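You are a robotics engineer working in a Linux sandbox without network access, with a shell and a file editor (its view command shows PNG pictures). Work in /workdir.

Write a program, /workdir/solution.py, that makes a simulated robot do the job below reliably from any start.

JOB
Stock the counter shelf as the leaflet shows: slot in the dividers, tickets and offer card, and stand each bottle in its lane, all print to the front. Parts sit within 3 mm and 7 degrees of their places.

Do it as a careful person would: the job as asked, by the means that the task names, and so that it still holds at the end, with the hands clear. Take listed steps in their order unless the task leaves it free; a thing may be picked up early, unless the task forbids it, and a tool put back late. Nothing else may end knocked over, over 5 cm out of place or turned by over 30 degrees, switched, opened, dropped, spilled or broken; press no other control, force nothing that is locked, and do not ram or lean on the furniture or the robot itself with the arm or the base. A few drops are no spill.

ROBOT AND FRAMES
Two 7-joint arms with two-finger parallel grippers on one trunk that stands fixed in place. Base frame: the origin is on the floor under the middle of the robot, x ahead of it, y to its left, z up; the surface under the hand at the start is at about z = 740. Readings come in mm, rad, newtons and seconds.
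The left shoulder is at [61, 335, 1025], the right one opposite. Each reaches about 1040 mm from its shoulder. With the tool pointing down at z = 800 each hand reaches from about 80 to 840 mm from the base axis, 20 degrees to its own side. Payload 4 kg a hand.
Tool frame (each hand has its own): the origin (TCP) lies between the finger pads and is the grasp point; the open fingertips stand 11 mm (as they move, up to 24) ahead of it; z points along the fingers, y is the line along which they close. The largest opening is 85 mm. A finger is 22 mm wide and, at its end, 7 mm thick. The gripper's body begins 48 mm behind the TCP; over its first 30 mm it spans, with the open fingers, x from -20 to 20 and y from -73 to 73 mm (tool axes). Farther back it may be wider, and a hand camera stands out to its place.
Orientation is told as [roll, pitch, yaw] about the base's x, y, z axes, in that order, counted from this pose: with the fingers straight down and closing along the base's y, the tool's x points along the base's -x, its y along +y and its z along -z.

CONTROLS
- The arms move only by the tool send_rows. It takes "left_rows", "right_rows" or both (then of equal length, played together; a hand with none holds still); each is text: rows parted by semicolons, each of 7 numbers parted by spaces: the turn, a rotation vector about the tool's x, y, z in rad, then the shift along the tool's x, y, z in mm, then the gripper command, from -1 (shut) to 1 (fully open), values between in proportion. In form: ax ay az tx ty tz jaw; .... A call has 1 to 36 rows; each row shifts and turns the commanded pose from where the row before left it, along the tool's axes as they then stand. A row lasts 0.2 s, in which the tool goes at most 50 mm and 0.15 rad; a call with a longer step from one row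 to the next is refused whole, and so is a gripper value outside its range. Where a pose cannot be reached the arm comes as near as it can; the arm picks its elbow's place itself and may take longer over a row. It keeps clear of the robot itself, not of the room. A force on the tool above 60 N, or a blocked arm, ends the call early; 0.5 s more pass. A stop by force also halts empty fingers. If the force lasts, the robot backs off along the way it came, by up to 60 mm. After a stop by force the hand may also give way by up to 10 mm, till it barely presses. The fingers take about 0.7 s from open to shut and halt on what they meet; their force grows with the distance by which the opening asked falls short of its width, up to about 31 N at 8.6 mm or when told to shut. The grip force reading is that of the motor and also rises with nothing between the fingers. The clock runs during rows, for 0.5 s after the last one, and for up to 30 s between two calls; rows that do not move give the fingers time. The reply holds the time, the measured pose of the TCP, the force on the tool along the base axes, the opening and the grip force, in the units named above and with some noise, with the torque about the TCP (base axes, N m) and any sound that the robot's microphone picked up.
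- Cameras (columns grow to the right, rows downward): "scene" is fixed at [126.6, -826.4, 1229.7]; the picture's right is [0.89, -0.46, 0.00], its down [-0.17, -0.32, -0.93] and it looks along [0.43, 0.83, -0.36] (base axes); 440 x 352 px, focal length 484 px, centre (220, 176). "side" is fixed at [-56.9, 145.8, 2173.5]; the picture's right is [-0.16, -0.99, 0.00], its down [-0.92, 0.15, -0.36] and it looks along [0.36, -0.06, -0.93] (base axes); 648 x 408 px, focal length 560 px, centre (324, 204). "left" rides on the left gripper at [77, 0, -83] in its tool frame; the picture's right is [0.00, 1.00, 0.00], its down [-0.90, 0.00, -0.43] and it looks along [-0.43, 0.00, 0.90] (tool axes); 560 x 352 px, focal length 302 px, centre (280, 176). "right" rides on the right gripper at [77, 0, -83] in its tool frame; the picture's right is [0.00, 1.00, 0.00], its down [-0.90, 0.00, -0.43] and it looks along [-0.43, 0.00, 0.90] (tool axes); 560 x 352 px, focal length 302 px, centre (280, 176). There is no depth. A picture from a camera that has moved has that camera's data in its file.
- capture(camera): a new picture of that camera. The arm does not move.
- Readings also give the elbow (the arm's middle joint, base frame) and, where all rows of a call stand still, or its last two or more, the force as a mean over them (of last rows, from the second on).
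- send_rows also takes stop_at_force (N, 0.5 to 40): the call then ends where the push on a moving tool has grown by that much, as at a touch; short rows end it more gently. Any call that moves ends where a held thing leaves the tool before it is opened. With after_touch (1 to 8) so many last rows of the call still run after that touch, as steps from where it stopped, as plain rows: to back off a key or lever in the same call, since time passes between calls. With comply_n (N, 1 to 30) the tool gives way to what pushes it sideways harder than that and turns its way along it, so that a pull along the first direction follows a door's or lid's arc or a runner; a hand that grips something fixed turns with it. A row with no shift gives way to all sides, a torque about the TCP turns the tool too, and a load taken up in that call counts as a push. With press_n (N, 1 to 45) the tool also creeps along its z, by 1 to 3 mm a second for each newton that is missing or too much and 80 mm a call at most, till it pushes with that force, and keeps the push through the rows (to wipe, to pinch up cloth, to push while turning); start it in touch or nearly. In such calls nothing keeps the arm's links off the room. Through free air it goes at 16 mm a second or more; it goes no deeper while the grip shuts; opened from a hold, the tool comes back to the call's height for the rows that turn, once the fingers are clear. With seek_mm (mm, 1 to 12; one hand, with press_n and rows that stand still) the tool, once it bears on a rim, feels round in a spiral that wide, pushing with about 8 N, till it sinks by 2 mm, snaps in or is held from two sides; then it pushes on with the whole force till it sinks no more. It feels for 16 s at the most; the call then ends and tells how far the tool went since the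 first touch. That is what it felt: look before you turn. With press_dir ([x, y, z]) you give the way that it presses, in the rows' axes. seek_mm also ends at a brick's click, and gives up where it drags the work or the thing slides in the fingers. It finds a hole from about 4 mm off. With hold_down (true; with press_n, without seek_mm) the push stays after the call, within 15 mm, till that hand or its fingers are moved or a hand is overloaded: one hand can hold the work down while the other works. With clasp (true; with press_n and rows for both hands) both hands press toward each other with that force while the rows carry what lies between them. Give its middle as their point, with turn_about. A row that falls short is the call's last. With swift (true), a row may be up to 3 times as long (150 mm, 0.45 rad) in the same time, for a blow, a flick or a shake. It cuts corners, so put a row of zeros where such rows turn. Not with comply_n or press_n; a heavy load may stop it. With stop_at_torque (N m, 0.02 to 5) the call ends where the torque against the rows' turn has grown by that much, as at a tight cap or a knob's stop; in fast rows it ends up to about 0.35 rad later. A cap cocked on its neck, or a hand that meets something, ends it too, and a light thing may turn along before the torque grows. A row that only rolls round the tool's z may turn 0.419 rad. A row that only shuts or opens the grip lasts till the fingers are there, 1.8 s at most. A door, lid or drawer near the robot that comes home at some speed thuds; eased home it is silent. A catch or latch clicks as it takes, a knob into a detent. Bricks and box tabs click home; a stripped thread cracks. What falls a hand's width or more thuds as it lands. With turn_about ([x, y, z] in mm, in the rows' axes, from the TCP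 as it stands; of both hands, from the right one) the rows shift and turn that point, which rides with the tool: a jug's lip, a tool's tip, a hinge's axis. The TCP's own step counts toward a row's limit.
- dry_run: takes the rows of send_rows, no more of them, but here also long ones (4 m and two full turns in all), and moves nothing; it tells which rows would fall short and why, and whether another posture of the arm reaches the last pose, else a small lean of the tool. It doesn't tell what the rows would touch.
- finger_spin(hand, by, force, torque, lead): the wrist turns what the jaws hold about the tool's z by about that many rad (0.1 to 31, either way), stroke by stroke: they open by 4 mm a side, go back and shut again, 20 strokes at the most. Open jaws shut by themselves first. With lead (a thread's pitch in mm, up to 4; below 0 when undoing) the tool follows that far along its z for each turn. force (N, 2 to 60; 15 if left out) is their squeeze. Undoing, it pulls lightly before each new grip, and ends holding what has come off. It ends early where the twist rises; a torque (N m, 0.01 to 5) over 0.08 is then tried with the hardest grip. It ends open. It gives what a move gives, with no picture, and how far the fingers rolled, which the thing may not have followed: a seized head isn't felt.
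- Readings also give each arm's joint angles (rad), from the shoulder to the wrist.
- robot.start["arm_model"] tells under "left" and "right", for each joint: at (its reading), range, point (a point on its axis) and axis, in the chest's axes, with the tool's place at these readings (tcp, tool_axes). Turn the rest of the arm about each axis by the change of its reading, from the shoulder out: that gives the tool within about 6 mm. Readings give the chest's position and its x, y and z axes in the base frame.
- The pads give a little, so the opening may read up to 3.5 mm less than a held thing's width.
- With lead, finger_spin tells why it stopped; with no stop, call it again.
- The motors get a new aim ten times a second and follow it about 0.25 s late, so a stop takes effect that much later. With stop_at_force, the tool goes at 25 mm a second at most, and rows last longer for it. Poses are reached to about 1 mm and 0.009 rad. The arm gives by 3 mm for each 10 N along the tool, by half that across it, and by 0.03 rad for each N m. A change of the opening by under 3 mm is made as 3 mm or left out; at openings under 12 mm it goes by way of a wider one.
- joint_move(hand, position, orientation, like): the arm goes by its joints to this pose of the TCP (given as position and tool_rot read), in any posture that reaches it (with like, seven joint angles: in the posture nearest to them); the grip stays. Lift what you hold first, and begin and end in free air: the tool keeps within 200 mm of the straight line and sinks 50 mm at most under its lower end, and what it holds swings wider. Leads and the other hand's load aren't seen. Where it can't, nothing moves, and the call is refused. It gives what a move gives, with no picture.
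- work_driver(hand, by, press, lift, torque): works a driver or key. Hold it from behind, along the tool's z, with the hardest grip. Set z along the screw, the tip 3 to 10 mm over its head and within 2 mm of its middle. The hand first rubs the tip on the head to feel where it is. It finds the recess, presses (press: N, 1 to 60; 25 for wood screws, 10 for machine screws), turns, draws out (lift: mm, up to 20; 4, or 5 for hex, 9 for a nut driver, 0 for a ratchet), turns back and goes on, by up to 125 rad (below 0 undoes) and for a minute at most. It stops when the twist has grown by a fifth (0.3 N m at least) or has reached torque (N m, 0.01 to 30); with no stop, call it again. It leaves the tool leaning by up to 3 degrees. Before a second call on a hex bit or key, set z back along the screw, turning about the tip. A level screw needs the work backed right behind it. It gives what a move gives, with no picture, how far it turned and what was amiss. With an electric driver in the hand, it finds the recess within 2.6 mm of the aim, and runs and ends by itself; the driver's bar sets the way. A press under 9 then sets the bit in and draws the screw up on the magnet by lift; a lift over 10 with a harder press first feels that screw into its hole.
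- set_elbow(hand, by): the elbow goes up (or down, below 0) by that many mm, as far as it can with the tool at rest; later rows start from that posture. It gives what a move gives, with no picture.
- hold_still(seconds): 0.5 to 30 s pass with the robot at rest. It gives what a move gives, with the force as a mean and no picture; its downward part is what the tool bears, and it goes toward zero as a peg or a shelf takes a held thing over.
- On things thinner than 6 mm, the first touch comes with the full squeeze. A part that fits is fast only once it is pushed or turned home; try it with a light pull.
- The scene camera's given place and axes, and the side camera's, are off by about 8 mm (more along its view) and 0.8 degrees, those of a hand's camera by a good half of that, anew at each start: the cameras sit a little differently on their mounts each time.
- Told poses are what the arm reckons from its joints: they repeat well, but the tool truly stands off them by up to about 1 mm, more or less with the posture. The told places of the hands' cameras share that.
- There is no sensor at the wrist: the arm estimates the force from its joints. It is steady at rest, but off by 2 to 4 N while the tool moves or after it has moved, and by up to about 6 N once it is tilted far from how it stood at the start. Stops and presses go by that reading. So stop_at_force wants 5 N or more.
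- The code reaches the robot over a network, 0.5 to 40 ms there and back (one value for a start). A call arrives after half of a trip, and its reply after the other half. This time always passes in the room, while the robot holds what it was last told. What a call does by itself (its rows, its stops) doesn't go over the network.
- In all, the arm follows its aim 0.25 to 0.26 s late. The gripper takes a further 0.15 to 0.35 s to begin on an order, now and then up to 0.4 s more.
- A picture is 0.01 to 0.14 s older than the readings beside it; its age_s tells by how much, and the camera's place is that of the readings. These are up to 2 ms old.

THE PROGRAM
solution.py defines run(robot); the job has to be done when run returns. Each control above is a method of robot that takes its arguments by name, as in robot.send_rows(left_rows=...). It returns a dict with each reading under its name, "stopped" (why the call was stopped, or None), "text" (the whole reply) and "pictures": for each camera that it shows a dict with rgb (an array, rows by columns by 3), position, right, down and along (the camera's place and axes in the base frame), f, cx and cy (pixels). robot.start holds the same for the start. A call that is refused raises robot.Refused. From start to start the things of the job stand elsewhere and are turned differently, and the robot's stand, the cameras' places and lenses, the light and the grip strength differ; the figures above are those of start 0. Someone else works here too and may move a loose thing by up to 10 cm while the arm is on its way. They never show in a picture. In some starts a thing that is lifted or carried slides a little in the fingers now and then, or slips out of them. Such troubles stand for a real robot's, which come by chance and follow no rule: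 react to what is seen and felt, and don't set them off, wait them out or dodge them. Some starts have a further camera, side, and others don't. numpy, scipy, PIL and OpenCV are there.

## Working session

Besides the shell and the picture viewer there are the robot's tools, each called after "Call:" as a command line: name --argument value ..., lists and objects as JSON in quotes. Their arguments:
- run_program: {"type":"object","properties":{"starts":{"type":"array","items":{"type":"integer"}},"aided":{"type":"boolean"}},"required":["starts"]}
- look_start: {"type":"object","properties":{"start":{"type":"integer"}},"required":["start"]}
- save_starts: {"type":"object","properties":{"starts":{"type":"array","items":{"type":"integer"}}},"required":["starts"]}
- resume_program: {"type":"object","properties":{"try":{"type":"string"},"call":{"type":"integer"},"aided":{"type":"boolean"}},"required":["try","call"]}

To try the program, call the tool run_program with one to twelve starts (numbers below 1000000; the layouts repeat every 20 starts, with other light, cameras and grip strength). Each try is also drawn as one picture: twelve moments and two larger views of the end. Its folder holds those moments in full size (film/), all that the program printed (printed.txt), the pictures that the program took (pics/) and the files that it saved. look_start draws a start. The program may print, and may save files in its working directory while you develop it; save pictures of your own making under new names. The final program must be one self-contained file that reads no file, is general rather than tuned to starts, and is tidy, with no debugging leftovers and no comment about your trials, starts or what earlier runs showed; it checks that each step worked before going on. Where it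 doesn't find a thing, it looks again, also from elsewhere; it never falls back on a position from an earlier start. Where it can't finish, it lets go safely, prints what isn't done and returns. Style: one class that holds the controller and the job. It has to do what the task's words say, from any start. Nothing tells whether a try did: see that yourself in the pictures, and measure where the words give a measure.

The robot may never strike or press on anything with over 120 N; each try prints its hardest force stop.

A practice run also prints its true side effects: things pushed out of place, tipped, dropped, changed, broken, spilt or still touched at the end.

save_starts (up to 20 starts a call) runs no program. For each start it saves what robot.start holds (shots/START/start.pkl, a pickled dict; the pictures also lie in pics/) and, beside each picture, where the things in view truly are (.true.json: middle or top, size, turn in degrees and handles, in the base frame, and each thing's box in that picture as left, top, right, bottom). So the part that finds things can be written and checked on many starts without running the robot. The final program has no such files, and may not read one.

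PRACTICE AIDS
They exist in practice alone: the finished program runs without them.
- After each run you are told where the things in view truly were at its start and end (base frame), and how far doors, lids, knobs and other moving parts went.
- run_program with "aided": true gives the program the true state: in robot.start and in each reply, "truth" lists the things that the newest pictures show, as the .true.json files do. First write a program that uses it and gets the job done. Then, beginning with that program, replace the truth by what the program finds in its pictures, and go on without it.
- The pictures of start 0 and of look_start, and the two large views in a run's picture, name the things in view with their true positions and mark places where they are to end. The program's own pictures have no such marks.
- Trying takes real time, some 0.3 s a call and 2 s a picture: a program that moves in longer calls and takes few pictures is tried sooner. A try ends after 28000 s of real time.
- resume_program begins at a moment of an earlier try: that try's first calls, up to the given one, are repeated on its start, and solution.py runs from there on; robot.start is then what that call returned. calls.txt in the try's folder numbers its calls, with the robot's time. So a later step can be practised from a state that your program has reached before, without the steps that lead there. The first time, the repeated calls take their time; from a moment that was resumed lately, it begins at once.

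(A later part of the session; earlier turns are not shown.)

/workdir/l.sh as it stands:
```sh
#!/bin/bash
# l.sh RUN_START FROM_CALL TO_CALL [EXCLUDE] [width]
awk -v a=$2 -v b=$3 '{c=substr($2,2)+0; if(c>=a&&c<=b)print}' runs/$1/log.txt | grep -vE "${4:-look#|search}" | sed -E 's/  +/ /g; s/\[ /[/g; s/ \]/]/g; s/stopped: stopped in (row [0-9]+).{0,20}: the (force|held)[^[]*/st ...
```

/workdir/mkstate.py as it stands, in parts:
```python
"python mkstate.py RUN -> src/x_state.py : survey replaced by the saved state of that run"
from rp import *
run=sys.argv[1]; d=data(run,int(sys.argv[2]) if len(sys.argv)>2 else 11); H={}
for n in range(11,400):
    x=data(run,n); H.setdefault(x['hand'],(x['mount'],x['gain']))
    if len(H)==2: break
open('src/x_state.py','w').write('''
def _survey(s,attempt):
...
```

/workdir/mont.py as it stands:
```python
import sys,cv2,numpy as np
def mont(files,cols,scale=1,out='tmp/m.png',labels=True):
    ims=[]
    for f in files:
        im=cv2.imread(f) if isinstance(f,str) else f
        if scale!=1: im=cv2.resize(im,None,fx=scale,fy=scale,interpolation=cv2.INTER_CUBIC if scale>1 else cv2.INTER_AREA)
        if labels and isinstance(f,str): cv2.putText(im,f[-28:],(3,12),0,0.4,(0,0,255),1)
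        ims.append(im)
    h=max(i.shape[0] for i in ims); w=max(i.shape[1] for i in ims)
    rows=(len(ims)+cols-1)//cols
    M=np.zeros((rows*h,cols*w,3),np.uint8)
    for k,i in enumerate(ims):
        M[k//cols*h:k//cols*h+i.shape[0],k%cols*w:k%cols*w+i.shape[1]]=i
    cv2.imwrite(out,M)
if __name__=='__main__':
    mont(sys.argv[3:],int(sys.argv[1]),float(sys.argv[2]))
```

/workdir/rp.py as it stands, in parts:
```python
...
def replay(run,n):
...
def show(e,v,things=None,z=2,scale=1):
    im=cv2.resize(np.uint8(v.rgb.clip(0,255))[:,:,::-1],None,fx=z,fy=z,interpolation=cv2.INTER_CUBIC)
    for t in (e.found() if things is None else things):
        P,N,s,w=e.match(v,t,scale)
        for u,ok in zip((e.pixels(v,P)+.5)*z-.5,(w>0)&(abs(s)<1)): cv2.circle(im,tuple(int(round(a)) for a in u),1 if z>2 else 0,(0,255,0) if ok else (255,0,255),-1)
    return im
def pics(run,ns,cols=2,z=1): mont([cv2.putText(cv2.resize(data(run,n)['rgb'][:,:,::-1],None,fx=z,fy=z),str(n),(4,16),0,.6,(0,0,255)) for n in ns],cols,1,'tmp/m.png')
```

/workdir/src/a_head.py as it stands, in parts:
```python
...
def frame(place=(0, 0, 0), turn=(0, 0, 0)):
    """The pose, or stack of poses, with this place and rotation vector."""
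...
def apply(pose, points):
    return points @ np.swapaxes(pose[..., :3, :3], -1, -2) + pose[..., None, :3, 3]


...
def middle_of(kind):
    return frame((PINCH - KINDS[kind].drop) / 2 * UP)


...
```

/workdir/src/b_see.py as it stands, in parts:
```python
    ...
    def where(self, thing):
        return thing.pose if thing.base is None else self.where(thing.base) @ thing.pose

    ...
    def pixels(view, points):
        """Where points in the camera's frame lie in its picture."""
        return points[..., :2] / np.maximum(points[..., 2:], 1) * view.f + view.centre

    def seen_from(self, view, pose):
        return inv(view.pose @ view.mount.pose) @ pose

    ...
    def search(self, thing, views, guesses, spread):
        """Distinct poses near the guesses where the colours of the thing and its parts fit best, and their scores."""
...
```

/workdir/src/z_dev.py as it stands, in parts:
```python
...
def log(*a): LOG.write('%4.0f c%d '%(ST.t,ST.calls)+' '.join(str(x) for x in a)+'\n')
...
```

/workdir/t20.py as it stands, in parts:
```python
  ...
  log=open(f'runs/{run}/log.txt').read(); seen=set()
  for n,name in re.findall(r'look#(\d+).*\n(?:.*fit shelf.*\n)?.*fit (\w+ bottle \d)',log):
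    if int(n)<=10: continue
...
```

Call:
run_program --starts '[40,41,42,43,44,45,46,47,48,49,31,32]' --aided true

```text
start 40: the program ran to its end; ended at 1908 s after 1028 calls; force stops 0; side effects: none; picture: runs/030_start40/film.png
truly, at the start (base frame, mm): counter shelf middle [577.0, 26.0, 827.0], turned 85.0 degrees; shelf divider middle [340.0, 150.0, 776.0], turned -84.0 degrees; shelf divider middle [377.0, 155.0, 776.0], turned -84.0 degrees; shelf divider middle [351.0, 49.0, 776.0], turned -84.0 degrees; shelf divider middle [388.0, 53.0, 776.0], turned -84.0 degrees; shelf ticket middle [408.0, -128.0, 768.0], turned -84.0 degrees; shelf ticket middle [362.0, -52.0, 768.0], turned -84.0 degrees; shelf ticket middle [441.0, -84.0, 768.0], turned -84.0 degrees; shelf ticket middle [370.0, -132.0, 768.0], turned -84.0 degrees; shelf ticket middle [399.0, -48.0, 768.0], turned -84.0 degrees; special offer card middle [421.0, 108.0, 787.0], turned -84.0 degrees; small toilet gel bottle middle [452.0, -243.0, 819.0], turned -64.0 degrees; small toilet gel bottle middle [547.0, -329.0, 819.0], turned 116.0 degrees; small floor cleaner bottle middle [463.0, -338.0, 819.0], turned -9.0 degrees; small floor cleaner bottle middle [621.0, -224.0, 819.0], turned -119.0 degrees; small dish liquid bottle middle [546.0, -216.0, 819.0], turned -130.0 degrees
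truly, at the end (base frame, mm): counter shelf middle [577.0, 26.0, 827.0], turned 85.0 degrees; shelf divider middle [586.0, 128.0, 776.0], turned 175.0 degrees; shelf divider middle [580.0, 60.0, 776.0], turned 175.0 degrees; shelf divider middle [574.0, -8.0, 776.0], turned 175.0 degrees; shelf divider middle [568.0, -76.0, 776.0], turned 175.0 degrees; shelf ticket middle [631.0, -116.0, 768.0], turned 85.0 degrees; shelf ticket middle [637.0, -47.0, 768.0], turned 85.0 degrees; shelf ticket middle [643.0, 22.0, 768.0], turned 85.0 degrees; shelf ticket middle [653.0, 156.0, 768.0], turned 85.0 degrees; special offer card middle [511.0, 32.0, 940.0], turned 85.0 degrees; small toilet gel bottle middle [545.0, -107.0, 823.0], turned 85.0 degrees; small toilet gel bottle middle [585.0, -110.0, 823.0], turned 85.0 degrees; small floor cleaner bottle middle [592.0, -45.0, 823.0], turned 86.0 degrees; small floor cleaner bottle middle [551.0, -39.0, 823.0], turned 85.0 degrees; small dish liquid bottle middle [557.0, 28.0, 823.0], turned 86.0 degrees; small dish liquid bottle middle [598.0, 25.0, 823.0], turned 86.0 degrees
Setback: the left hand has lost its part
Setback: the left hand has lost its part
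Setback: the left hand has lost its part
Setback: the left hand has lost its part

start 41: the program ran to its end; ended at 1414 s after 765 calls; force stops 0; side effects: none; picture: runs/030_start41/film.png
truly, at the start (base frame, mm): counter shelf middle [620.0, 19.0, 827.0], turned -94.0 degrees; shelf divider middle [440.0, 192.0, 776.0], turned -96.0 degrees; shelf divider middle [478.0, 188.0, 776.0], turned -96.0 degrees; shelf divider middle [429.0, 91.0, 776.0], turned -96.0 degrees; shelf divider middle [466.0, 86.0, 776.0], turned -96.0 degrees; shelf ticket middle [447.0, -95.0, 768.0], turned -96.0 degrees; shelf ticket middle [418.0, -11.0, 768.0], turned -96.0 degrees; shelf ticket middle [489.0, -59.0, 768.0], turned -96.0 degrees; shelf ticket middle [409.0, -90.0, 768.0], turned -96.0 degrees; shelf ticket middle [455.0, -15.0, 768.0], turned -96.0 degrees; special offer card middle [510.0, 133.0, 787.0], turned -96.0 degrees; small toilet gel bottle middle [484.0, -230.0, 819.0], turned -73.0 degrees; small toilet gel bottle middle [582.0, -335.0, 819.0], turned -103.0 degrees; small floor cleaner bottle middle [480.0, -326.0, 819.0], turned -18.0 degrees; small floor cleaner bottle middle [665.0, -232.0, 819.0], turned -146.0 degrees; small dish liquid bottle middle [569.0, -234.0, 819.0], turned 37.0 degrees
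truly, at the end (base frame, mm): counter shelf middle [620.0, 19.0, 827.0], turned -94.0 degrees; shelf divider middle [614.0, -83.0, 776.0], turned -3.0 degrees; shelf divider middle [626.0, 120.0, 776.0], turned -4.0 degrees; shelf divider middle [617.0, -16.0, 776.0], turned -4.0 degrees; shelf divider middle [622.0, 53.0, 776.0], turned 176.0 degrees; shelf ticket middle [563.0, 158.0, 768.0], turned -94.0 degrees; shelf ticket middle [559.0, 90.0, 768.0], turned -94.0 degrees; shelf ticket middle [555.0, 22.0, 768.0], turned -94.0 degrees; shelf ticket middle [546.0, -113.0, 768.0], turned -93.0 degrees; shelf ticket middle [550.0, -46.0, 768.0], turned -94.0 degrees; special offer card middle [508.0, 133.0, 787.0], turned -96.0 degrees; small toilet gel bottle middle [484.0, -230.0, 819.0], turned -73.0 degrees; small toilet gel bottle middle [582.0, -335.0, 819.0], turned -103.0 degrees; small floor cleaner bottle middle [480.0, -326.0, 819.0], turned -18.0 degrees; small floor cleaner bottle middle [665.0, -232.0, 819.0], turned -146.0 degrees; small dish liquid bottle middle [569.0, -234.0, 819.0], turned 37.0 degrees
Setback: the left hand has lost its part
Setback: the fingers missed the divider 3
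Setback: the fingers missed the divider 3
Setback: the left hand has lost its part
Setback: the fingers met something at the red bottle 8
Setback: the fingers met something at the red bottle 8
Setback: the fingers met something at the red bottle 8
Setback: the fingers met something at the red bottle 8
Setback: the fingers met something at the red bottle 8
Setback: the fingers met something at the red bottle 8
Setback: the fingers met something at the red bottle 8
Setback: the fingers met something at the red bottle 8
Setback: the fingers met something at the red bottle 8
Setback: the fingers met something at the red bottle 8
Setback: the fingers met something at the red bottle 8
Setback: the fingers met something at the red bottle 8
Setback: the fingers met something at the red bottle 8
Setback: the fingers met something at the red bottle 8
Stopped, as there were too many setbacks. Not done: red bottle, red bottle, blue bottle, green bottle, yellow bottle, red bottle, red bottle, blue bottle, green bottle, yellow bottle, card.

start 42: the program ran to its end; ended at 2381 s after 813 calls; force stops 0; side effects: none; picture: runs/030_start42/film.png
truly, at the start (base frame, mm): counter shelf middle [596.0, 27.0, 827.0], turned -85.0 degrees; shelf divider middle [381.0, 161.0, 776.0], turned -88.0 degrees; shelf divider middle [419.0, 162.0, 776.0], turned -88.0 degrees; shelf divider middle [384.0, 59.0, 776.0], turned -88.0 degrees; shelf divider middle [422.0, 60.0, 776.0], turned -88.0 degrees; shelf ticket middle [427.0, -122.0, 768.0], turned -88.0 degrees; shelf ticket middle [387.0, -43.0, 768.0], turned -88.0 degrees; shelf ticket middle [464.0, -81.0, 768.0], turned -88.0 degrees; shelf ticket middle [389.0, -123.0, 768.0], turned -88.0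 degrees; shelf ticket middle [425.0, -42.0, 768.0], turned -88.0 degrees; special offer card middle [458.0, 112.0, 787.0], turned -88.0 degrees; small toilet gel bottle middle [449.0, -236.0, 819.0], turned -24.0 degrees; small toilet gel bottle middle [551.0, -337.0, 819.0], turned 111.0 degrees; small floor cleaner bottle middle [466.0, -338.0, 819.0], turned -14.0 degrees; small floor cleaner bottle middle [634.0, -240.0, 819.0], turned -124.0 degrees; small dish liquid bottle middle [549.0, -241.0, 819.0], turned 41.0 degrees
truly, at the end (base frame, mm): counter shelf middle [596.0, 27.0, 827.0], turned -85.0 degrees; shelf divider middle [494.0, -8.0, 746.0], turned 101.0 degrees; shelf divider middle [586.0, 128.0, 776.0], turned -175.0 degrees; shelf divider middle [334.0, 107.0, 800.0], turned -74.0 degrees; shelf divider middle [368.0, 122.0, 808.0], turned -73.0 degrees; shelf ticket middle [420.0, -118.0, 746.0], turned -85.0 degrees; shelf ticket middle [363.0, 11.0, 781.0], turned -74.0 degrees; shelf ticket middle [448.0, -11.0, 784.0], turned -74.0 degrees; shelf ticket middle [384.0, -66.0, 773.0], turned -75.0 degrees; shelf ticket middle [399.0, 21.0, 782.0], turned -74.0 degrees; special offer card middle [394.0, 175.0, 818.0], turned -74.0 degrees; small toilet gel bottle middle [449.0, -236.0, 819.0], turned -24.0 degrees; small toilet gel bottle middle [551.0, -337.0, 819.0], turned 111.0 degrees; small floor cleaner bottle middle [466.0, -338.0, 819.0], turned -14.0 degrees; small floor cleaner bottle middle [634.0, -240.0, 819.0], turned -124.0 degrees; small dish liquid bottle middle [549.0, -241.0, 819.0], turned 41.0 degrees
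Setback: the left hand has lost its part
Setback: the left hand has lost its part
Setback: the fingers missed the divider 1
Setback: the fingers missed the divider 1
Setback: the fingers missed the divider 1
Setback: the fingers missed the divider 1
Setback: the fingers missed the divider 1
Setback: the rack is nowhere to be seen
Setback: the rack is nowhere to be seen
Setback: the rack is nowhere to be seen
Setback: the rack is nowhere to be seen
Setback: the rack is nowhere to be seen
Setback: the rack is nowhere to be seen
Setback: the rack is nowhere to be seen
Setback: the rack is nowhere to be seen
Setback: the rack is nowhere to be seen
Setback: the rack is nowhere to be seen
Setback: the rack is nowhere to be seen
Setback: the rack is nowhere to be seen
Setback: the rack is nowhere to be seen
Setback: the rack is nowhere to be seen
Setback: the rack is nowhere to be seen
Setback: the rack is nowhere to be seen
Stopped, as there were too many setbacks. Not done: divider, divider, divider, blue ticket, green ticket, yellow ticket, red ticket, red ticket, red bottle, red bottle, blue bottle, green bottle, yellow bottle, red bottle, red bottle, blue bottle, green bottle, yellow bottle, card.

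start 43: the program ran to its end; ended at 2059 s after 1108 calls; force stops 0; side effects: none; picture: runs/030_start43/film.png
truly, at the start (base frame, mm): counter shelf middle [519.0, -35.0, 827.0], turned -77.0 degrees; shelf divider middle [303.0, 84.0, 776.0], turned -86.0 degrees; shelf divider middle [341.0, 87.0, 776.0], turned -86.0 degrees; shelf divider middle [310.0, -18.0, 776.0], turned -86.0 degrees; shelf divider middle [348.0, -15.0, 776.0], turned -86.0 degrees; shelf ticket middle [361.0, -196.0, 768.0], turned -86.0 degrees; shelf ticket middle [317.0, -119.0, 768.0], turned -86.0 degrees; shelf ticket middle [396.0, -154.0, 768.0], turned -86.0 degrees; shelf ticket middle [323.0, -199.0, 768.0], turned -86.0 degrees; shelf ticket middle [355.0, -117.0, 768.0], turned -86.0 degrees; special offer card middle [382.0, 39.0, 787.0], turned -86.0 degrees; small toilet gel bottle middle [386.0, -336.0, 819.0], turned -68.0 degrees; small toilet gel bottle middle [475.0, -428.0, 819.0], turned 112.0 degrees; small floor cleaner bottle middle [396.0, -450.0, 819.0], turned 86.0 degrees; small floor cleaner bottle middle [556.0, -329.0, 819.0], turned -123.0 degrees; small dish liquid bottle middle [455.0, -310.0, 819.0], turned -140.0 degrees
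truly, at the end (base frame, mm): counter shelf middle [519.0, -35.0, 827.0], turned -77.0 degrees; shelf divider middle [543.0, -134.0, 776.0], turned 13.0 degrees; shelf divider middle [496.0, 65.0, 776.0], turned 13.0 degrees; shelf divider middle [527.0, -67.0, 776.0], turned 13.0 degrees; shelf divider middle [513.0, -1.0, 776.0], turned 13.0 degrees; shelf ticket middle [425.0, 84.0, 768.0], turned -77.0 degrees; shelf ticket middle [440.0, 17.0, 768.0], turned -77.0 degrees; shelf ticket middle [455.0, -50.0, 768.0], turned -77.0 degrees; shelf ticket middle [485.0, -182.0, 768.0], turned -77.0 degrees; shelf ticket middle [471.0, -116.0, 768.0], turned -77.0 degrees; special offer card middle [583.0, -20.0, 940.0], turned -77.0 degrees; small toilet gel bottle middle [508.0, 102.0, 823.0], turned -78.0 degrees; small toilet gel bottle middle [469.0, 94.0, 823.0], turned -77.0 degrees; small floor cleaner bottle middle [484.0, 28.0, 823.0], turned -78.0 degrees; small floor cleaner bottle middle [524.0, 37.0, 823.0], turned -79.0 degrees; small dish liquid bottle middle [538.0, -31.0, 823.0], turned -77.0 degrees
Setback: the right hand has lost its part
Setback: the right hand has lost its part
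Setback: the right hand has lost its part
Setback: the right hand has lost its part
Setback: the left hand has lost its part

start 44: the program ran to its end; ended at 1637 s after 921 calls; force stops 0; side effects: none; picture: runs/030_start44/film.png
truly, at the start (base frame, mm): counter shelf middle [528.0, 38.0, 827.0], turned -94.0 degrees; shelf divider middle [351.0, 160.0, 776.0], turned -100.0 degrees; shelf divider middle [389.0, 154.0, 776.0], turned -100.0 degrees; shelf divider middle [334.0, 60.0, 776.0], turned -100.0 degrees; shelf divider middle [371.0, 53.0, 776.0], turned -100.0 degrees; shelf ticket middle [340.0, -126.0, 768.0], turned -100.0 degrees; shelf ticket middle [316.0, -41.0, 768.0], turned -100.0 degrees; shelf ticket middle [384.0, -93.0, 768.0], turned -100.0 degrees; shelf ticket middle [302.0, -119.0, 768.0], turned -100.0 degrees; shelf ticket middle [353.0, -47.0, 768.0], turned -100.0 degrees; special offer card middle [417.0, 97.0, 787.0], turned -100.0 degrees; small toilet gel bottle middle [366.0, -259.0, 819.0], turned -72.0 degrees; small toilet gel bottle middle [448.0, -357.0, 819.0], turned 108.0 degrees; small floor cleaner bottle middle [363.0, -355.0, 819.0], turned -17.0 degrees; small floor cleaner bottle middle [536.0, -264.0, 819.0], turned -127.0 degrees; small dish liquid bottle middle [451.0, -261.0, 819.0], turned 38.0 degrees
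truly, at the end (base frame, mm): counter shelf middle [528.0, 38.0, 827.0], turned -94.0 degrees; shelf divider middle [521.0, -64.0, 776.0], turned -4.0 degrees; shelf divider middle [534.0, 139.0, 776.0], turned -4.0 degrees; shelf divider middle [525.0, 4.0, 776.0], turned -4.0 degrees; shelf divider middle [530.0, 72.0, 776.0], turned -4.0 degrees; shelf ticket middle [472.0, 179.0, 768.0], turned -94.0 degrees; shelf ticket middle [467.0, 111.0, 768.0], turned -94.0 degrees; shelf ticket middle [462.0, 43.0, 768.0], turned -93.0 degrees; shelf ticket middle [453.0, -94.0, 768.0], turned -94.0 degrees; shelf ticket middle [458.0, -26.0, 768.0], turned -94.0 degrees; special offer card middle [593.0, 33.0, 940.0], turned -94.0 degrees; small toilet gel bottle middle [559.0, 172.0, 823.0], turned -96.0 degrees; small toilet gel bottle middle [518.0, 175.0, 823.0], turned -92.0 degrees; small floor cleaner bottle middle [512.0, 106.0, 823.0], turned -94.0 degrees; small floor cleaner bottle middle [553.0, 104.0, 823.0], turned -94.0 degrees; small dish liquid bottle middle [549.0, 37.0, 823.0], turned -94.0 degrees
Setback: the fingers met something at the red bottle 3
Setback: the fingers met something at the red bottle 3

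start 45: the program ran to its end; ended at 1440 s after 801 calls; force stops 0; side effects: none; picture: runs/030_start45/film.png
truly, at the start (base frame, mm): counter shelf middle [559.0, -101.0, 827.0], turned -103.0 degrees; shelf divider middle [355.0, 43.0, 776.0], turned -95.0 degrees; shelf divider middle [392.0, 39.0, 776.0], turned -95.0 degrees; shelf divider middle [345.0, -59.0, 776.0], turned -95.0 degrees; shelf divider middle [383.0, -63.0, 776.0], turned -95.0 degrees; shelf ticket middle [366.0, -244.0, 768.0], turned -95.0 degrees; shelf ticket middle [335.0, -161.0, 768.0], turned -95.0 degrees; shelf ticket middle [407.0, -208.0, 768.0], turned -95.0 degrees; shelf ticket middle [328.0, -240.0, 768.0], turned -95.0 degrees; shelf ticket middle [373.0, -164.0, 768.0], turned -95.0 degrees; special offer card middle [425.0, -15.0, 787.0], turned -95.0 degrees; small toilet gel bottle middle [400.0, -386.0, 819.0], turned -69.0 degrees; small toilet gel bottle middle [487.0, -480.0, 819.0], turned 111.0 degrees; small floor cleaner bottle middle [402.0, -482.0, 819.0], turned -14.0 degrees; small floor cleaner bottle middle [570.0, -382.0, 819.0], turned -124.0 degrees; small dish liquid bottle middle [480.0, -360.0, 819.0], turned -158.0 degrees
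truly, at the end (base frame, mm): counter shelf middle [559.0, -101.0, 827.0], turned -103.0 degrees; shelf divider middle [536.0, -200.0, 776.0], turned -13.0 degrees; shelf divider middle [581.0, -1.0, 776.0], turned -13.0 degrees; shelf divider middle [551.0, -133.0, 776.0], turned -13.0 degrees; shelf divider middle [566.0, -68.0, 776.0], turned -13.0 degrees; shelf ticket middle [526.0, 47.0, 768.0], turned -103.0 degrees; shelf ticket middle [509.0, -20.0, 768.0], turned -103.0 degrees; shelf ticket middle [495.0, -86.0, 768.0], turned -103.0 degrees; shelf ticket middle [464.0, -217.0, 768.0], turned -103.0 degrees; shelf ticket middle [479.0, -152.0, 768.0], turned -103.0 degrees; special offer card middle [623.0, -115.0, 940.0], turned -103.0 degrees; small toilet gel bottle middle [609.0, 26.0, 823.0], turned -101.0 degrees; small toilet gel bottle middle [569.0, 37.0, 823.0], turned -103.0 degrees; small floor cleaner bottle middle [554.0, -30.0, 823.0], turned -103.0 degrees; small floor cleaner bottle middle [594.0, -41.0, 823.0], turned -104.0 degrees; small dish liquid bottle middle [578.0, -105.0, 823.0], turned -102.0 degrees

start 46: the program ran to its end; ended at 1533 s after 849 calls; force stops 0; side effects: none; picture: runs/030_start46/film.png
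truly, at the start (base frame, mm): counter shelf middle [631.0, 41.0, 827.0], turned -87.0 degrees; shelf divider middle [407.0, 127.0, 776.0], turned -83.0 degrees; shelf divider middle [445.0, 131.0, 776.0], turned -83.0 degrees; shelf divider middle [419.0, 26.0, 776.0], turned -83.0 degrees; shelf divider middle [457.0, 30.0, 776.0], turned -83.0 degrees; shelf ticket middle [478.0, -151.0, 768.0], turned -83.0 degrees; shelf ticket middle [431.0, -76.0, 768.0], turned -83.0 degrees; shelf ticket middle [511.0, -107.0, 768.0], turned -83.0 degrees; shelf ticket middle [441.0, -155.0, 768.0], turned -83.0 degrees; shelf ticket middle [469.0, -71.0, 768.0], turned -83.0 degrees; special offer card middle [489.0, 85.0, 787.0], turned -83.0 degrees; small toilet gel bottle middle [529.0, -291.0, 819.0], turned -56.0 degrees; small toilet gel bottle middle [634.0, -364.0, 819.0], turned 124.0 degrees; small floor cleaner bottle middle [551.0, -384.0, 819.0], turned -1.0 degrees; small floor cleaner bottle middle [694.0, -251.0, 819.0], turned -111.0 degrees; small dish liquid bottle middle [612.0, -271.0, 819.0], turned 54.0 degrees
truly, at the end (base frame, mm): counter shelf middle [631.0, 41.0, 827.0], turned -87.0 degrees; shelf divider middle [635.0, -61.0, 776.0], turned 3.0 degrees; shelf divider middle [626.0, 143.0, 776.0], turned 3.0 degrees; shelf divider middle [633.0, 7.0, 776.0], turned 3.0 degrees; shelf divider middle [630.0, 75.0, 776.0], turned 3.0 degrees; shelf ticket middle [558.0, 173.0, 768.0], turned -87.0 degrees; shelf ticket middle [562.0, 107.0, 768.0], turned -87.0 degrees; shelf ticket middle [564.0, 37.0, 768.0], turned -87.0 degrees; shelf ticket middle [571.0, -97.0, 768.0], turned -87.0 degrees; shelf ticket middle [568.0, -29.0,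 768.0], turned -88.0 degrees; special offer card middle [697.0, 44.0, 940.0], turned -88.0 degrees; small toilet gel bottle middle [646.0, 177.0, 823.0], turned -88.0 degrees; small toilet gel bottle middle [604.0, 177.0, 823.0], turned -84.0 degrees; small floor cleaner bottle middle [607.0, 109.0, 823.0], turned -90.0 degrees; small floor cleaner bottle middle [647.0, 111.0, 823.0], turned -87.0 degrees; small dish liquid bottle middle [650.0, 41.0, 823.0], turned -85.0 degrees
Setback: the ticket 3 is not as it was

start 47: the program ran to its end; ended at 1846 s after 1070 calls; force stops 0; side effects: none; picture: runs/030_start47/film.png
truly, at the start (base frame, mm): counter shelf middle [548.0, 54.0, 827.0], turned -90.0 degrees; shelf divider middle [340.0, 172.0, 776.0], turned -88.0 degrees; shelf divider middle [378.0, 173.0, 776.0], turned -88.0 degrees; shelf divider middle [343.0, 70.0, 776.0], turned -88.0 degrees; shelf divider middle [381.0, 71.0, 776.0], turned -88.0 degrees; shelf ticket middle [386.0, -111.0, 768.0], turned -88.0 degrees; shelf ticket middle [346.0, -32.0, 768.0], turned -88.0 degrees; shelf ticket middle [423.0, -70.0, 768.0], turned -88.0 degrees; shelf ticket middle [348.0, -112.0, 768.0], turned -88.0 degrees; shelf ticket middle [383.0, -31.0, 768.0], turned -88.0 degrees; special offer card middle [417.0, 123.0, 787.0], turned -88.0 degrees; small toilet gel bottle middle [437.0, -245.0, 819.0], turned -69.0 degrees; small toilet gel bottle middle [525.0, -339.0, 819.0], turned 111.0 degrees; small floor cleaner bottle middle [440.0, -341.0, 819.0], turned -14.0 degrees; small floor cleaner bottle middle [607.0, -241.0, 819.0], turned -124.0 degrees; small dish liquid bottle middle [514.0, -222.0, 819.0],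 turned 71.0 degrees
truly, at the end (base frame, mm): counter shelf middle [548.0, 54.0, 827.0], turned -90.0 degrees; shelf divider middle [549.0, -47.0, 776.0], turned 0.0 degrees; shelf divider middle [548.0, 156.0, 776.0], turned 0.0 degrees; shelf divider middle [549.0, 21.0, 776.0], turned 0.0 degrees; shelf divider middle [548.0, 89.0, 776.0], turned 0.0 degrees; shelf ticket middle [483.0, 190.0, 768.0], turned -90.0 degrees; shelf ticket middle [482.0, 122.0, 768.0], turned -89.0 degrees; shelf ticket middle [482.0, 53.0, 768.0], turned -89.0 degrees; shelf ticket middle [483.0, -81.0, 768.0], turned -90.0 degrees; shelf ticket middle [483.0, -13.0, 768.0], turned -90.0 degrees; special offer card middle [615.0, 55.0, 940.0], turned -90.0 degrees; small toilet gel bottle middle [567.0, 191.0, 823.0], turned -88.0 degrees; small toilet gel bottle middle [527.0, 191.0, 823.0], turned -89.0 degrees; small floor cleaner bottle middle [527.0, 121.0, 823.0], turned -89.0 degrees; small floor cleaner bottle middle [569.0, 123.0, 823.0], turned -90.0 degrees; small dish liquid bottle middle [568.0, 53.0, 823.0], turned -89.0 degrees
Setback: the left hand finds no way
Setback: the left hand finds no way
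Setback: the left hand finds no way
Setback: the left hand finds no way
Setback: the left hand finds no way
Setback: the left hand finds no way

start 48: the program ran to its end; ended at 1967 s after 1062 calls; force stops 0; side effects: none; picture: runs/030_start48/film.png
truly, at the start (base frame, mm): counter shelf middle [551.0, -21.0, 827.0], turned -95.0 degrees; shelf divider middle [342.0, 147.0, 776.0], turned -93.0 degrees; shelf divider middle [380.0, 144.0, 776.0], turned -93.0 degrees; shelf divider middle [336.0, 45.0, 776.0], turned -93.0 degrees; shelf divider middle [374.0, 43.0, 776.0], turned -93.0 degrees; shelf ticket middle [364.0, -139.0, 768.0], turned -93.0 degrees; shelf ticket middle [330.0, -57.0, 768.0], turned -93.0 degrees; shelf ticket middle [404.0, -101.0, 768.0], turned -93.0 degrees; shelf ticket middle [326.0, -137.0, 768.0], turned -93.0 degrees; shelf ticket middle [368.0, -59.0, 768.0], turned -93.0 degrees; special offer card middle [415.0, 91.0, 787.0], turned -93.0 degrees; small toilet gel bottle middle [402.0, -242.0, 819.0], turned 39.0 degrees; small toilet gel bottle middle [472.0, -367.0, 819.0], turned -14.0 degrees; small floor cleaner bottle middle [395.0, -354.0, 819.0], turned -18.0 degrees; small floor cleaner bottle middle [569.0, -267.0, 819.0], turned -128.0 degrees; small dish liquid bottle middle [490.0, -248.0, 819.0], turned 10.0 degrees
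truly, at the end (base frame, mm): counter shelf middle [551.0, -21.0, 827.0], turned -95.0 degrees; shelf divider middle [543.0, -123.0, 776.0], turned -5.0 degrees; shelf divider middle [553.0, 12.0, 776.0], turned -5.0 degrees; shelf divider middle [548.0, -55.0, 776.0], turned -5.0 degrees; shelf divider middle [560.0, 80.0, 776.0], turned -5.0 degrees; shelf ticket middle [496.0, 120.0, 768.0], turned -95.0 degrees; shelf ticket middle [491.0, 52.0, 768.0], turned -95.0 degrees; shelf ticket middle [485.0, -17.0, 768.0], turned -95.0 degrees; shelf ticket middle [474.0, -151.0, 768.0], turned -95.0 degrees; shelf ticket middle [479.0, -84.0, 768.0], turned -95.0 degrees; special offer card middle [617.0, -27.0, 940.0], turned -95.0 degrees; small toilet gel bottle middle [582.0, 113.0, 823.0], turned -94.0 degrees; small toilet gel bottle middle [540.0, 116.0, 823.0], turned -95.0 degrees; small floor cleaner bottle middle [535.0, 49.0, 823.0], turned -94.0 degrees; small floor cleaner bottle middle [576.0, 45.0, 823.0], turned -95.0 degrees; small dish liquid bottle middle [571.0, -23.0, 823.0], turned -97.0 degrees
Setback: the right hand has lost its part
Setback: the left hand has lost its part

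start 49: the program ran to its end; ended at 1832 s after 1017 calls; force stops 0; side effects: none; picture: runs/030_start49/film.png
truly, at the start (base frame, mm): counter shelf middle [647.0, 17.0, 827.0], turned -97.0 degrees; shelf divider middle [457.0, 176.0, 776.0], turned -95.0 degrees; shelf divider middle [495.0, 173.0, 776.0], turned -95.0 degrees; shelf divider middle [447.0, 75.0, 776.0], turned -95.0 degrees; shelf divider middle [485.0, 71.0, 776.0], turned -95.0 degrees; shelf ticket middle [468.0, -110.0, 768.0], turned -95.0 degrees; shelf ticket middle [438.0, -27.0, 768.0], turned -95.0 degrees; shelf ticket middle [509.0, -74.0, 768.0], turned -95.0 degrees; shelf ticket middle [430.0, -106.0, 768.0], turned -95.0 degrees; shelf ticket middle [475.0, -30.0, 768.0], turned -95.0 degrees; special offer card middle [528.0, 118.0, 787.0], turned -95.0 degrees; small toilet gel bottle middle [512.0, -249.0, 819.0], turned -74.0 degrees; small toilet gel bottle middle [592.0, -333.0, 819.0], turned 6.0 degrees; small floor cleaner bottle middle [506.0, -345.0, 819.0], turned -19.0 degrees; small floor cleaner bottle middle [682.0, -260.0, 819.0], turned -129.0 degrees; small dish liquid bottle middle [597.0, -255.0, 819.0], turned 36.0 degrees
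truly, at the end (base frame, mm): counter shelf middle [647.0, 17.0, 827.0], turned -97.0 degrees; shelf divider middle [633.0, -84.0, 776.0], turned -7.0 degrees; shelf divider middle [658.0, 119.0, 776.0], turned -7.0 degrees; shelf divider middle [642.0, -16.0, 776.0], turned -7.0 degrees; shelf divider middle [650.0, 51.0, 776.0], turned -7.0 degrees; shelf ticket middle [598.0, 161.0, 768.0], turned -97.0 degrees; shelf ticket middle [589.0, 94.0, 768.0], turned -97.0 degrees; shelf ticket middle [581.0, 26.0, 768.0], turned -97.0 degrees; shelf ticket middle [565.0, -111.0, 768.0], turned -97.0 degrees; shelf ticket middle [573.0, -42.0, 768.0], turned -97.0 degrees; special offer card middle [712.0, 8.0, 940.0], turned -97.0 degrees; small toilet gel bottle middle [682.0, 150.0, 823.0], turned -96.0 degrees; small toilet gel bottle middle [642.0, 155.0, 823.0], turned -94.0 degrees; small floor cleaner bottle middle [635.0, 86.0, 823.0], turned -93.0 degrees; small floor cleaner bottle middle [675.0, 81.0, 823.0], turned -97.0 degrees; small dish liquid bottle middle [668.0, 15.0, 823.0], turned -96.0 degrees
Setback: the left hand has lost its part
Setback: the left hand has lost its part

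start 31: the program ran to its end; ended at 1680 s after 947 calls; force stops 0; side effects: none; picture: runs/030_start31/film.png
truly, at the start (base frame, mm): counter shelf middle [503.0, 23.0, 827.0], turned -87.0 degrees; shelf divider middle [306.0, 137.0, 776.0], turned -87.0 degrees; shelf divider middle [344.0, 138.0, 776.0], turned -87.0 degrees; shelf divider middle [311.0, 35.0, 776.0], turned -87.0 degrees; shelf divider middle [349.0, 37.0, 776.0], turned -87.0 degrees; shelf ticket middle [358.0, -145.0, 768.0], turned -87.0 degrees; shelf ticket middle [316.0, -67.0, 768.0], turned -87.0 degrees; shelf ticket middle [394.0, -104.0, 768.0], turned -87.0 degrees; shelf ticket middle [320.0, -147.0, 768.0], turned -87.0 degrees; shelf ticket middle [354.0, -65.0, 768.0], turned -87.0 degrees; special offer card middle [385.0, 89.0, 787.0], turned -87.0 degrees; small toilet gel bottle middle [414.0, -263.0, 819.0], turned -65.0 degrees; small toilet gel bottle middle [507.0, -351.0, 819.0], turned 115.0 degrees; small floor cleaner bottle middle [413.0, -369.0, 819.0], turned 11.0 degrees; small floor cleaner bottle middle [584.0, -249.0, 819.0], turned -120.0 degrees; small dish liquid bottle middle [499.0, -256.0, 819.0], turned 45.0 degrees
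truly, at the end (base frame, mm): counter shelf middle [503.0, 23.0, 827.0], turned -87.0 degrees; shelf divider middle [509.0, -79.0, 776.0], turned 4.0 degrees; shelf divider middle [497.0, 125.0, 776.0], turned 4.0 degrees; shelf divider middle [506.0, -11.0, 776.0], turned 3.0 degrees; shelf divider middle [502.0, 57.0, 776.0], turned 4.0 degrees; shelf ticket middle [429.0, 154.0, 768.0], turned -87.0 degrees; shelf ticket middle [433.0, 86.0, 768.0], turned -86.0 degrees; shelf ticket middle [437.0, 19.0, 768.0], turned -87.0 degrees; shelf ticket middle [446.0, -117.0, 768.0], turned -86.0 degrees; shelf ticket middle [441.0, -50.0, 768.0], turned -87.0 degrees; special offer card middle [569.0, 26.0, 940.0], turned -87.0 degrees; small toilet gel bottle middle [515.0, 160.0, 823.0], turned -87.0 degrees; small toilet gel bottle middle [475.0, 157.0, 823.0], turned -87.0 degrees; small floor cleaner bottle middle [478.0, 88.0, 823.0], turned -87.0 degrees; small floor cleaner bottle middle [520.0, 93.0, 823.0], turned -86.0 degrees; small dish liquid bottle middle [522.0, 25.0, 823.0], turned -86.0 degrees
Setback: the fingers met something at the red bottle 8
Setback: the right hand fell short by 7 mm
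Setback: the left hand has lost its part

start 32: the program ran to its end; ended at 843 s after 432 calls; force stops 0; side effects: none; picture: runs/030_start32/film.png
truly, at the start (base frame, mm): counter shelf middle [576.0, -70.0, 827.0], turned -88.0 degrees; shelf divider middle [385.0, 119.0, 776.0], turned -96.0 degrees; shelf divider middle [423.0, 115.0, 776.0], turned -96.0 degrees; shelf divider middle [374.0, 18.0, 776.0], turned -96.0 degrees; shelf divider middle [412.0, 14.0, 776.0], turned -96.0 degrees; shelf ticket middle [393.0, -167.0, 768.0], turned -96.0 degrees; shelf ticket middle [364.0, -84.0, 768.0], turned -96.0 degrees; shelf ticket middle [435.0, -132.0, 768.0], turned -96.0 degrees; shelf ticket middle [355.0, -163.0, 768.0], turned -96.0 degrees; shelf ticket middle [401.0, -88.0, 768.0], turned -96.0 degrees; special offer card middle [455.0, 60.0, 787.0], turned -96.0 degrees; small toilet gel bottle middle [424.0, -311.0, 819.0], turned -73.0 degrees; small toilet gel bottle middle [504.0, -411.0, 819.0], turned 107.0 degrees; small floor cleaner bottle middle [419.0, -407.0, 819.0], turned -18.0 degrees; small floor cleaner bottle middle [589.0, -329.0, 819.0], turned 56.0 degrees; small dish liquid bottle middle [509.0, -315.0, 819.0], turned 37.0 degrees
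truly, at the end (base frame, mm): counter shelf middle [576.0, -70.0, 827.0], turned -88.0 degrees; shelf divider middle [578.0, -171.0, 776.0], turned 2.0 degrees; shelf divider middle [577.0, -104.0, 776.0], turned 2.0 degrees; shelf divider middle [574.0, -35.0, 776.0], turned 2.0 degrees; shelf divider middle [572.0, 32.0, 776.0], turned 2.0 degrees; shelf ticket middle [505.0, 64.0, 768.0], turned -89.0 degrees; shelf ticket middle [508.0, -4.0, 768.0], turned -88.0 degrees; shelf ticket middle [511.0, -73.0, 768.0], turned -88.0 degrees; shelf ticket middle [355.0, -163.0, 768.0], turned -96.0 degrees; shelf ticket middle [401.0, -88.0, 768.0], turned -96.0 degrees; special offer card middle [455.0, 60.0, 787.0], turned -96.0 degrees; small toilet gel bottle middle [424.0, -311.0, 819.0], turned -73.0 degrees; small toilet gel bottle middle [504.0, -411.0, 819.0], turned 107.0 degrees; small floor cleaner bottle middle [419.0, -407.0, 819.0], turned -18.0 degrees; small floor cleaner bottle middle [589.0, -329.0, 819.0], turned 56.0 degrees; small dish liquid bottle middle [509.0, -315.0, 819.0], turned 37.0 degrees
Setback: the fingers missed the ticket 4
Stopped, as the ticket 4 is nowhere to be seen. Not done: yellow ticket, red ticket, red ticket, red bottle, red bottle, blue bottle, green bottle, yellow bottle, red bottle, red bottle, blue bottle, green bottle, yellow bottle, card.
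```

```bash
cd /workdir; grep -hE "FINAL" runs/030*/log.txt | cut -c1-200; grep -hE "END" runs/030*/log.txt | awk '{printf $NF" "}'; echo; for f in runs/030*/log.txt; do awk -v s=$(dirname $f | cut -c15-) '/PICK/{p=$4" "$5" "$6} /stopped:.*(left the|held)/{r=$0; sub(/.*in row /,"",r); sub(/ \(.*\] \[\[/," [",r)} /lost its/{print s,$2,p,r}' $f; done
```

```text
1680 c947 FINAL d0.1 d1.0 d1.0 d0.1 t1.3 t1.2 t0.2 t1.1 t1.1 b? b? b(-0.7,-0.3|0) b(0.4,0.7|1) b(-1.5,0.9|1) b? b? b(0.4,-1.0|0) b(-0.6,-1.9|0) b? c0.9
 843 c432 FINAL d0.8 d1.3 d0.1 d1.8 t0.6 t0.2 t1.4 t? t? b? b? b? b? b? b? b? b? b? b? c?
1908 c1028 FINAL d0.4 d0.1 d0.1 d0.4 t0.7 t0.5 t1.5 t0.8 t1.3 b? b? b(0.2,-1.2|0) b(-0.1,-1.3|0) b(-0.5,-0.3|1) b? b? b(1.2,-1.5|0) b(-0.3,1.3|1) b? c0.5
1414 c765 FINAL d1.2 d0.1 d1.3 d0.4 t1.3 t1.4 t1.5 t1.1 t0.6 b? b? b? b? b? b? b? b? b? b? c?
2381 c813 FINAL d1.1 d? d? d? t? t? t? t? t? b? b? b? b? b? b? b? b? b? b? c?
2059 c1108 FINAL d0.3 d1.8 d1.3 d1.3 t1.3 t0.8 t0.5 t1.2 t0.8 b? b? b(-0.6,-0.4|-1) b(0.4,0.9|-2) b(-1.2,-0.4|0) b? b? b(0.8,0.5|0) b(0.6,1.0|-1) b? c0.6
1637 c921 FINAL d1.7 d0.5 d0.5 d0.4 t0.2 t0.2 t0.3 t1.1 t1.0 b? b? b(0.7,-0.5|-2) b(-0.4,-0.6|0) b(0.4,0.5|0) b? b? b(0.8,-0.5|2) b(-0.3,-1.5|0) b? c1.1
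1440 c801 FINAL d1.5 d0.8 d1.2 d0.7 t0.1 t1.4 t0.4 t0.2 t1.7 b? b? b(-1.1,-1.3|2) b(-0.3,-1.8|-1) b(-1.2,0.5|1) b? b? b(-1.3,0.2|0) b(-0.6,-0.2|0) b? c1.3
1533 c849 FINAL d0.3 d0.6 d0.4 d0.7 t1.4 t0.9 t1.4 t1.2 t1.3 b? b? b(0.7,-1.2|-1) b(-1.4,1.0|0) b(-1.6,-0.9|2) b? b? b(-0.1,0.7|3) b(-0.2,0.8|-3) b? c0.2
1846 c1070 FINAL d1.0 d1.0 d1.3 d1.3 t2.4 t0.9 t0.4 t1.9 t2.0 b? b? b(-0.3,0.4|2) b(1.1,0.6|0) b(-0.6,-1.2|1) b? b? b(0.9,0.8|1) b(0.2,-1.0|1) b? c0.8
1967 c1062 FINAL d1.0 d1.3 d0.2 d0.6 t0.7 t0.5 t1.5 t0.7 t0.5 b? b? b(-0.9,-0.3|1) b(-1.2,-0.3|0) b(-0.5,-0.3|-2) b? b? b(-1.8,-0.8|0) b(-1.2,0.2|1) b? c0.5
1832 c1017 FINAL d1.7 d1.2 d1.1 d1.4 t0.5 t1.4 t0.9 t0.5 t0.9 b? b? b(-2.3,-0.1|1) b(-0.7,-1.2|0) b(0.5,0.6|1) b? b? b(-1.4,-0.1|3) b(0.2,-1.2|4) b? c1.1
3990 2156 4266 3360 5070 4577 3877 3497 3670 4266 4441 4197 
31 c726 red bottle 9 6 [481.3, -46.5, 1025.0]]
40 c271 ticket 1 red 5 [400.3, -50.9, 884.6]]
40 c357 red bottle 8 6 [578.4, 382.9, 872.0]]
40 c378 red bottle 4 8 [497.8, 371.5, 927.5]]
40 c694 red bottle 3 7 [337.8, 348.0, 899.3]]
41 c84 divider 3 None 15 [596.7, 57.0, 987.7]]
41 c628 red bottle 8 6 [700.5, 364.4, 871.7]]
42 c56 divider 1 None 15 [449.1, 156.3, 987.9]]
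42 c131 divider 1 None 15 [449.1, 156.3, 987.9]]
43 c90 divider 3 None 12 [351.1, -14.6, 987.8]]
43 c276 ticket 1 red 14 [467.6, -111.8, 969.2]]
43 c568 blue bottle 5 5 [382.4, -340.7, 978.9]]
43 c589 blue bottle 5 5 [383.1, -342.2, 979.3]]
43 c862 red bottle 8 7 [311.4, 252.4, 814.6]]
48 c149 divider 0 None 29 [542.3, -123.7, 975.4]]
48 c419 ticket 1 red 10 [377.8, -57.9, 968.2]]
49 c258 ticket 4 yellow 6 [507.8, -71.6, 891.8]]
49 c531 red bottle 8 6 [635.9, 343.5, 992.5]]
```

```bash
cd /workdir && grep -nE "PICK|INSPECT|PRINT|LOWER|release|SOUND" runs/030_start32/log.txt | tail -16 | cut -c1-170
```

```text
154: 334 c163   release [   0.1 -102.5   53.5] y90.1 t0.2 F [-0.8, -1.1, -0.3] Terr [ 0.2 -0.5 -0. ] -0 tt0
158: 342 c168 INSPECT divider 0 True [ 0.   0.2 -0. ] [0.  0.2 0. ] Terr [ 0.1 -0.2  0.4] -0 tt0 real 1177 cpu 103
159: 342 c168 PICK ticket 3 blue right 0.00 [ 393.1 -167.4  778.4] y-6.1 t0.0 grip [ 0.   0.  10.1] y-90.0 t0.0
168: 374 c188   LOWER 0.2 Terr [0.2 0.6 0.6] -1 tt0
169: 374 c188   release [-66.4 136.4  38.2] y-0.2 t0.0 F [-0.8, -0.6, 1.1] Terr [0.2 0.6 0.6] -1 tt0
173: 384 c193 INSPECT ticket 3 True [-0.  -0.2 -0. ] [-0.  -0.2  0. ] Terr [0.2 0.  0.2] 1 tt0 real 1291 cpu 105
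174: 384 c193 PICK ticket 0 green right 0.00 [364.1 -83.3 778.2] y-6.2 t0.0 grip [ 0.   0.  10.1] y-90.0 t0.0
183: 422 c216   LOWER -0.3 Terr [-0.4  0.5 -0.2] -0 tt0
184: 422 c216   release [-66.3  68.5  37.7] y0.0 t0.3 F [-0.7, -0.7, -0.3] Terr [-0.4  0.5 -0.2] -0 tt0
188: 432 c221 INSPECT ticket 0 True [-0.  -0.4 -0. ] [-0.   0.1  0. ] Terr [-0.8 -0.2  0.3] -0 tt0 real 1421 cpu 107
189: 432 c221 PICK ticket 4 yellow right 0.00 [ 435.5 -131.5  778.3] y-6.2 t0.0 grip [ 0.   0.  10.1] y-90.0 t0.0
198: 468 c243   LOWER -0.5 Terr [-0.3  0.7 -0.1] -0 tt0
199: 468 c243   release [-65.9  -0.2  37.5] y0.1 t0.3 F [-0.3, -1.2, 0.5] Terr [-0.3  0.7 -0.1] -0 tt0
209: 495 c255 INSPECT ticket 4 False [0. 0. 0.] [0. 0. 0.]  real 1562 cpu 109
261: 626 c319 PRINT Setback: the fingers missed the ticket 4
312: 832 c426 PRINT Stopped, as the ticket 4 is nowhere to be seen. Not done: yellow ticket, red ticket, red ticket, red bottle, red bottle, blue bottle, green bottle, ye
```

```bash
cd /workdir && ./l.sh 030_start32 244 256 "search" 120; ./l.sh 030_start32 257 432 "search|look|fit" 150; python - <<'EOF'
from rp import *
import re
ns=[int(re.search(r'look#(\d+)',l).group(1)) for l in open('runs/030_start32/log.txt') if 'look#' in l and 244<=int(l.split()[1][1:])<=256]
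open('cr.py','w').write('''from rp import *
def crop(e,v,p,r=60,z=3,things=None,pt=None):
    c=e.pixels(v,apply(e.seen_from(v,e.where(p)@middle_of(p.kind) if pt is None else frame(pt)),np.zeros((1,3))))[0]
    im=np.pad(show(e,v,[p] if things is None else things,z=z),((r*z,r*z),(r*z,r*z),(0,0))); x,y=(np.clip(c,0,(559,351))*z).astype(int)
    return im[y:y+2*r*z,x:x+2*r*z]
''')
from cr import *
ims=[]
for n in ns:
    e,v=replay('030_start32',n); ims.append(crop(e,v,e.by['ticket 4']))
mont(ims,3,1,'tmp/m.png')
EOF
```

```text
c248 look#38 right [403.9 -74.7 953.3] y1.9 t17.1 w 14.7 q567 [0.5 0.8 2.] model 1.9 s0.21
c248 fit shelf 984/1236 b0.75 d [-0.2 -0.6 0.] [0. -0. 0.] Terr [-0.6 0.2 0.3] -0 tt0
c248 fit ticket 4 30/76 b0.53 d [-0. -0.9 -0.] [-0. 0. 0.] Terr [0.3 0.3 0.3] -0 tt0
c252 look#39 right [549.4 -71.1 951.4] y-178.3 t0.2 w 14.7 q567 [-0.1 1.3 -0.4] model -0.6 s0.25
c252 fit shelf 1127/1360 b0.71 d [0.5 0. 0.] [-0. 0. -0.] Terr [-0.2 0.3 0.3] -0 tt0
c252 fit ticket 4 12/33 b0.95 d [0. -1. -0.] [-0. 0.2 0.] Terr [0.8 0.3 0.3] -0 tt0
c255 look#40 right [420.5 -14.1 953.9] y-33.0 t17.0 w 14.7 q567 [0.5 1.1 1.3] model 1.3 s0.00
c255 fit shelf 1011/1221 b0.78 d [-0.3 0. 0.] [-0. 0. 0.1] Terr [-0.4 0.3 0.3] -0 tt0
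c255 fit ticket 4 28/69 b0.63 d [-0. -0.9 -0.] [-0. 0. 0.] Terr [0.5 0.3 0.3] -0 tt0
c255 INSPECT ticket 4 False [0. 0. 0.] [0. 0. 0.] real 1562 cpu 109
c303 LOCATE ticket 4 yellow [511.9 -72.7 755.] y1.7 t151.4 slope 61 Terr [2.9 0.3 -13.] -0 tt0 #55
c315 stop row 7 force [14.7, 85.1] [[488.4, -77.8, 795.9]]
c316 TOUCH left gap 14 tilt 29 at [-0. 0.4 -12.5] F [-4.2, 2.0, 5.7] Terr [0.5 0.3 -13.3] -0 tt6
c319 TAKEN (0.0, 34.2) 14.1 False
c319 PRINT Setback: the fingers missed the ticket 4
c426 PRINT Stopped, as the ticket 4 is nowhere to be seen. Not done: yellow ticket, red ticket, red ticket, red bottle, red bottle, blue bottle, green
c432 FINAL d0.8 d1.3 d0.1 d1.8 t0.6 t0.2 t1.4 t? t? b? b? b? b? b? b? b? b? b? b? c?
c432 END real 2156
```

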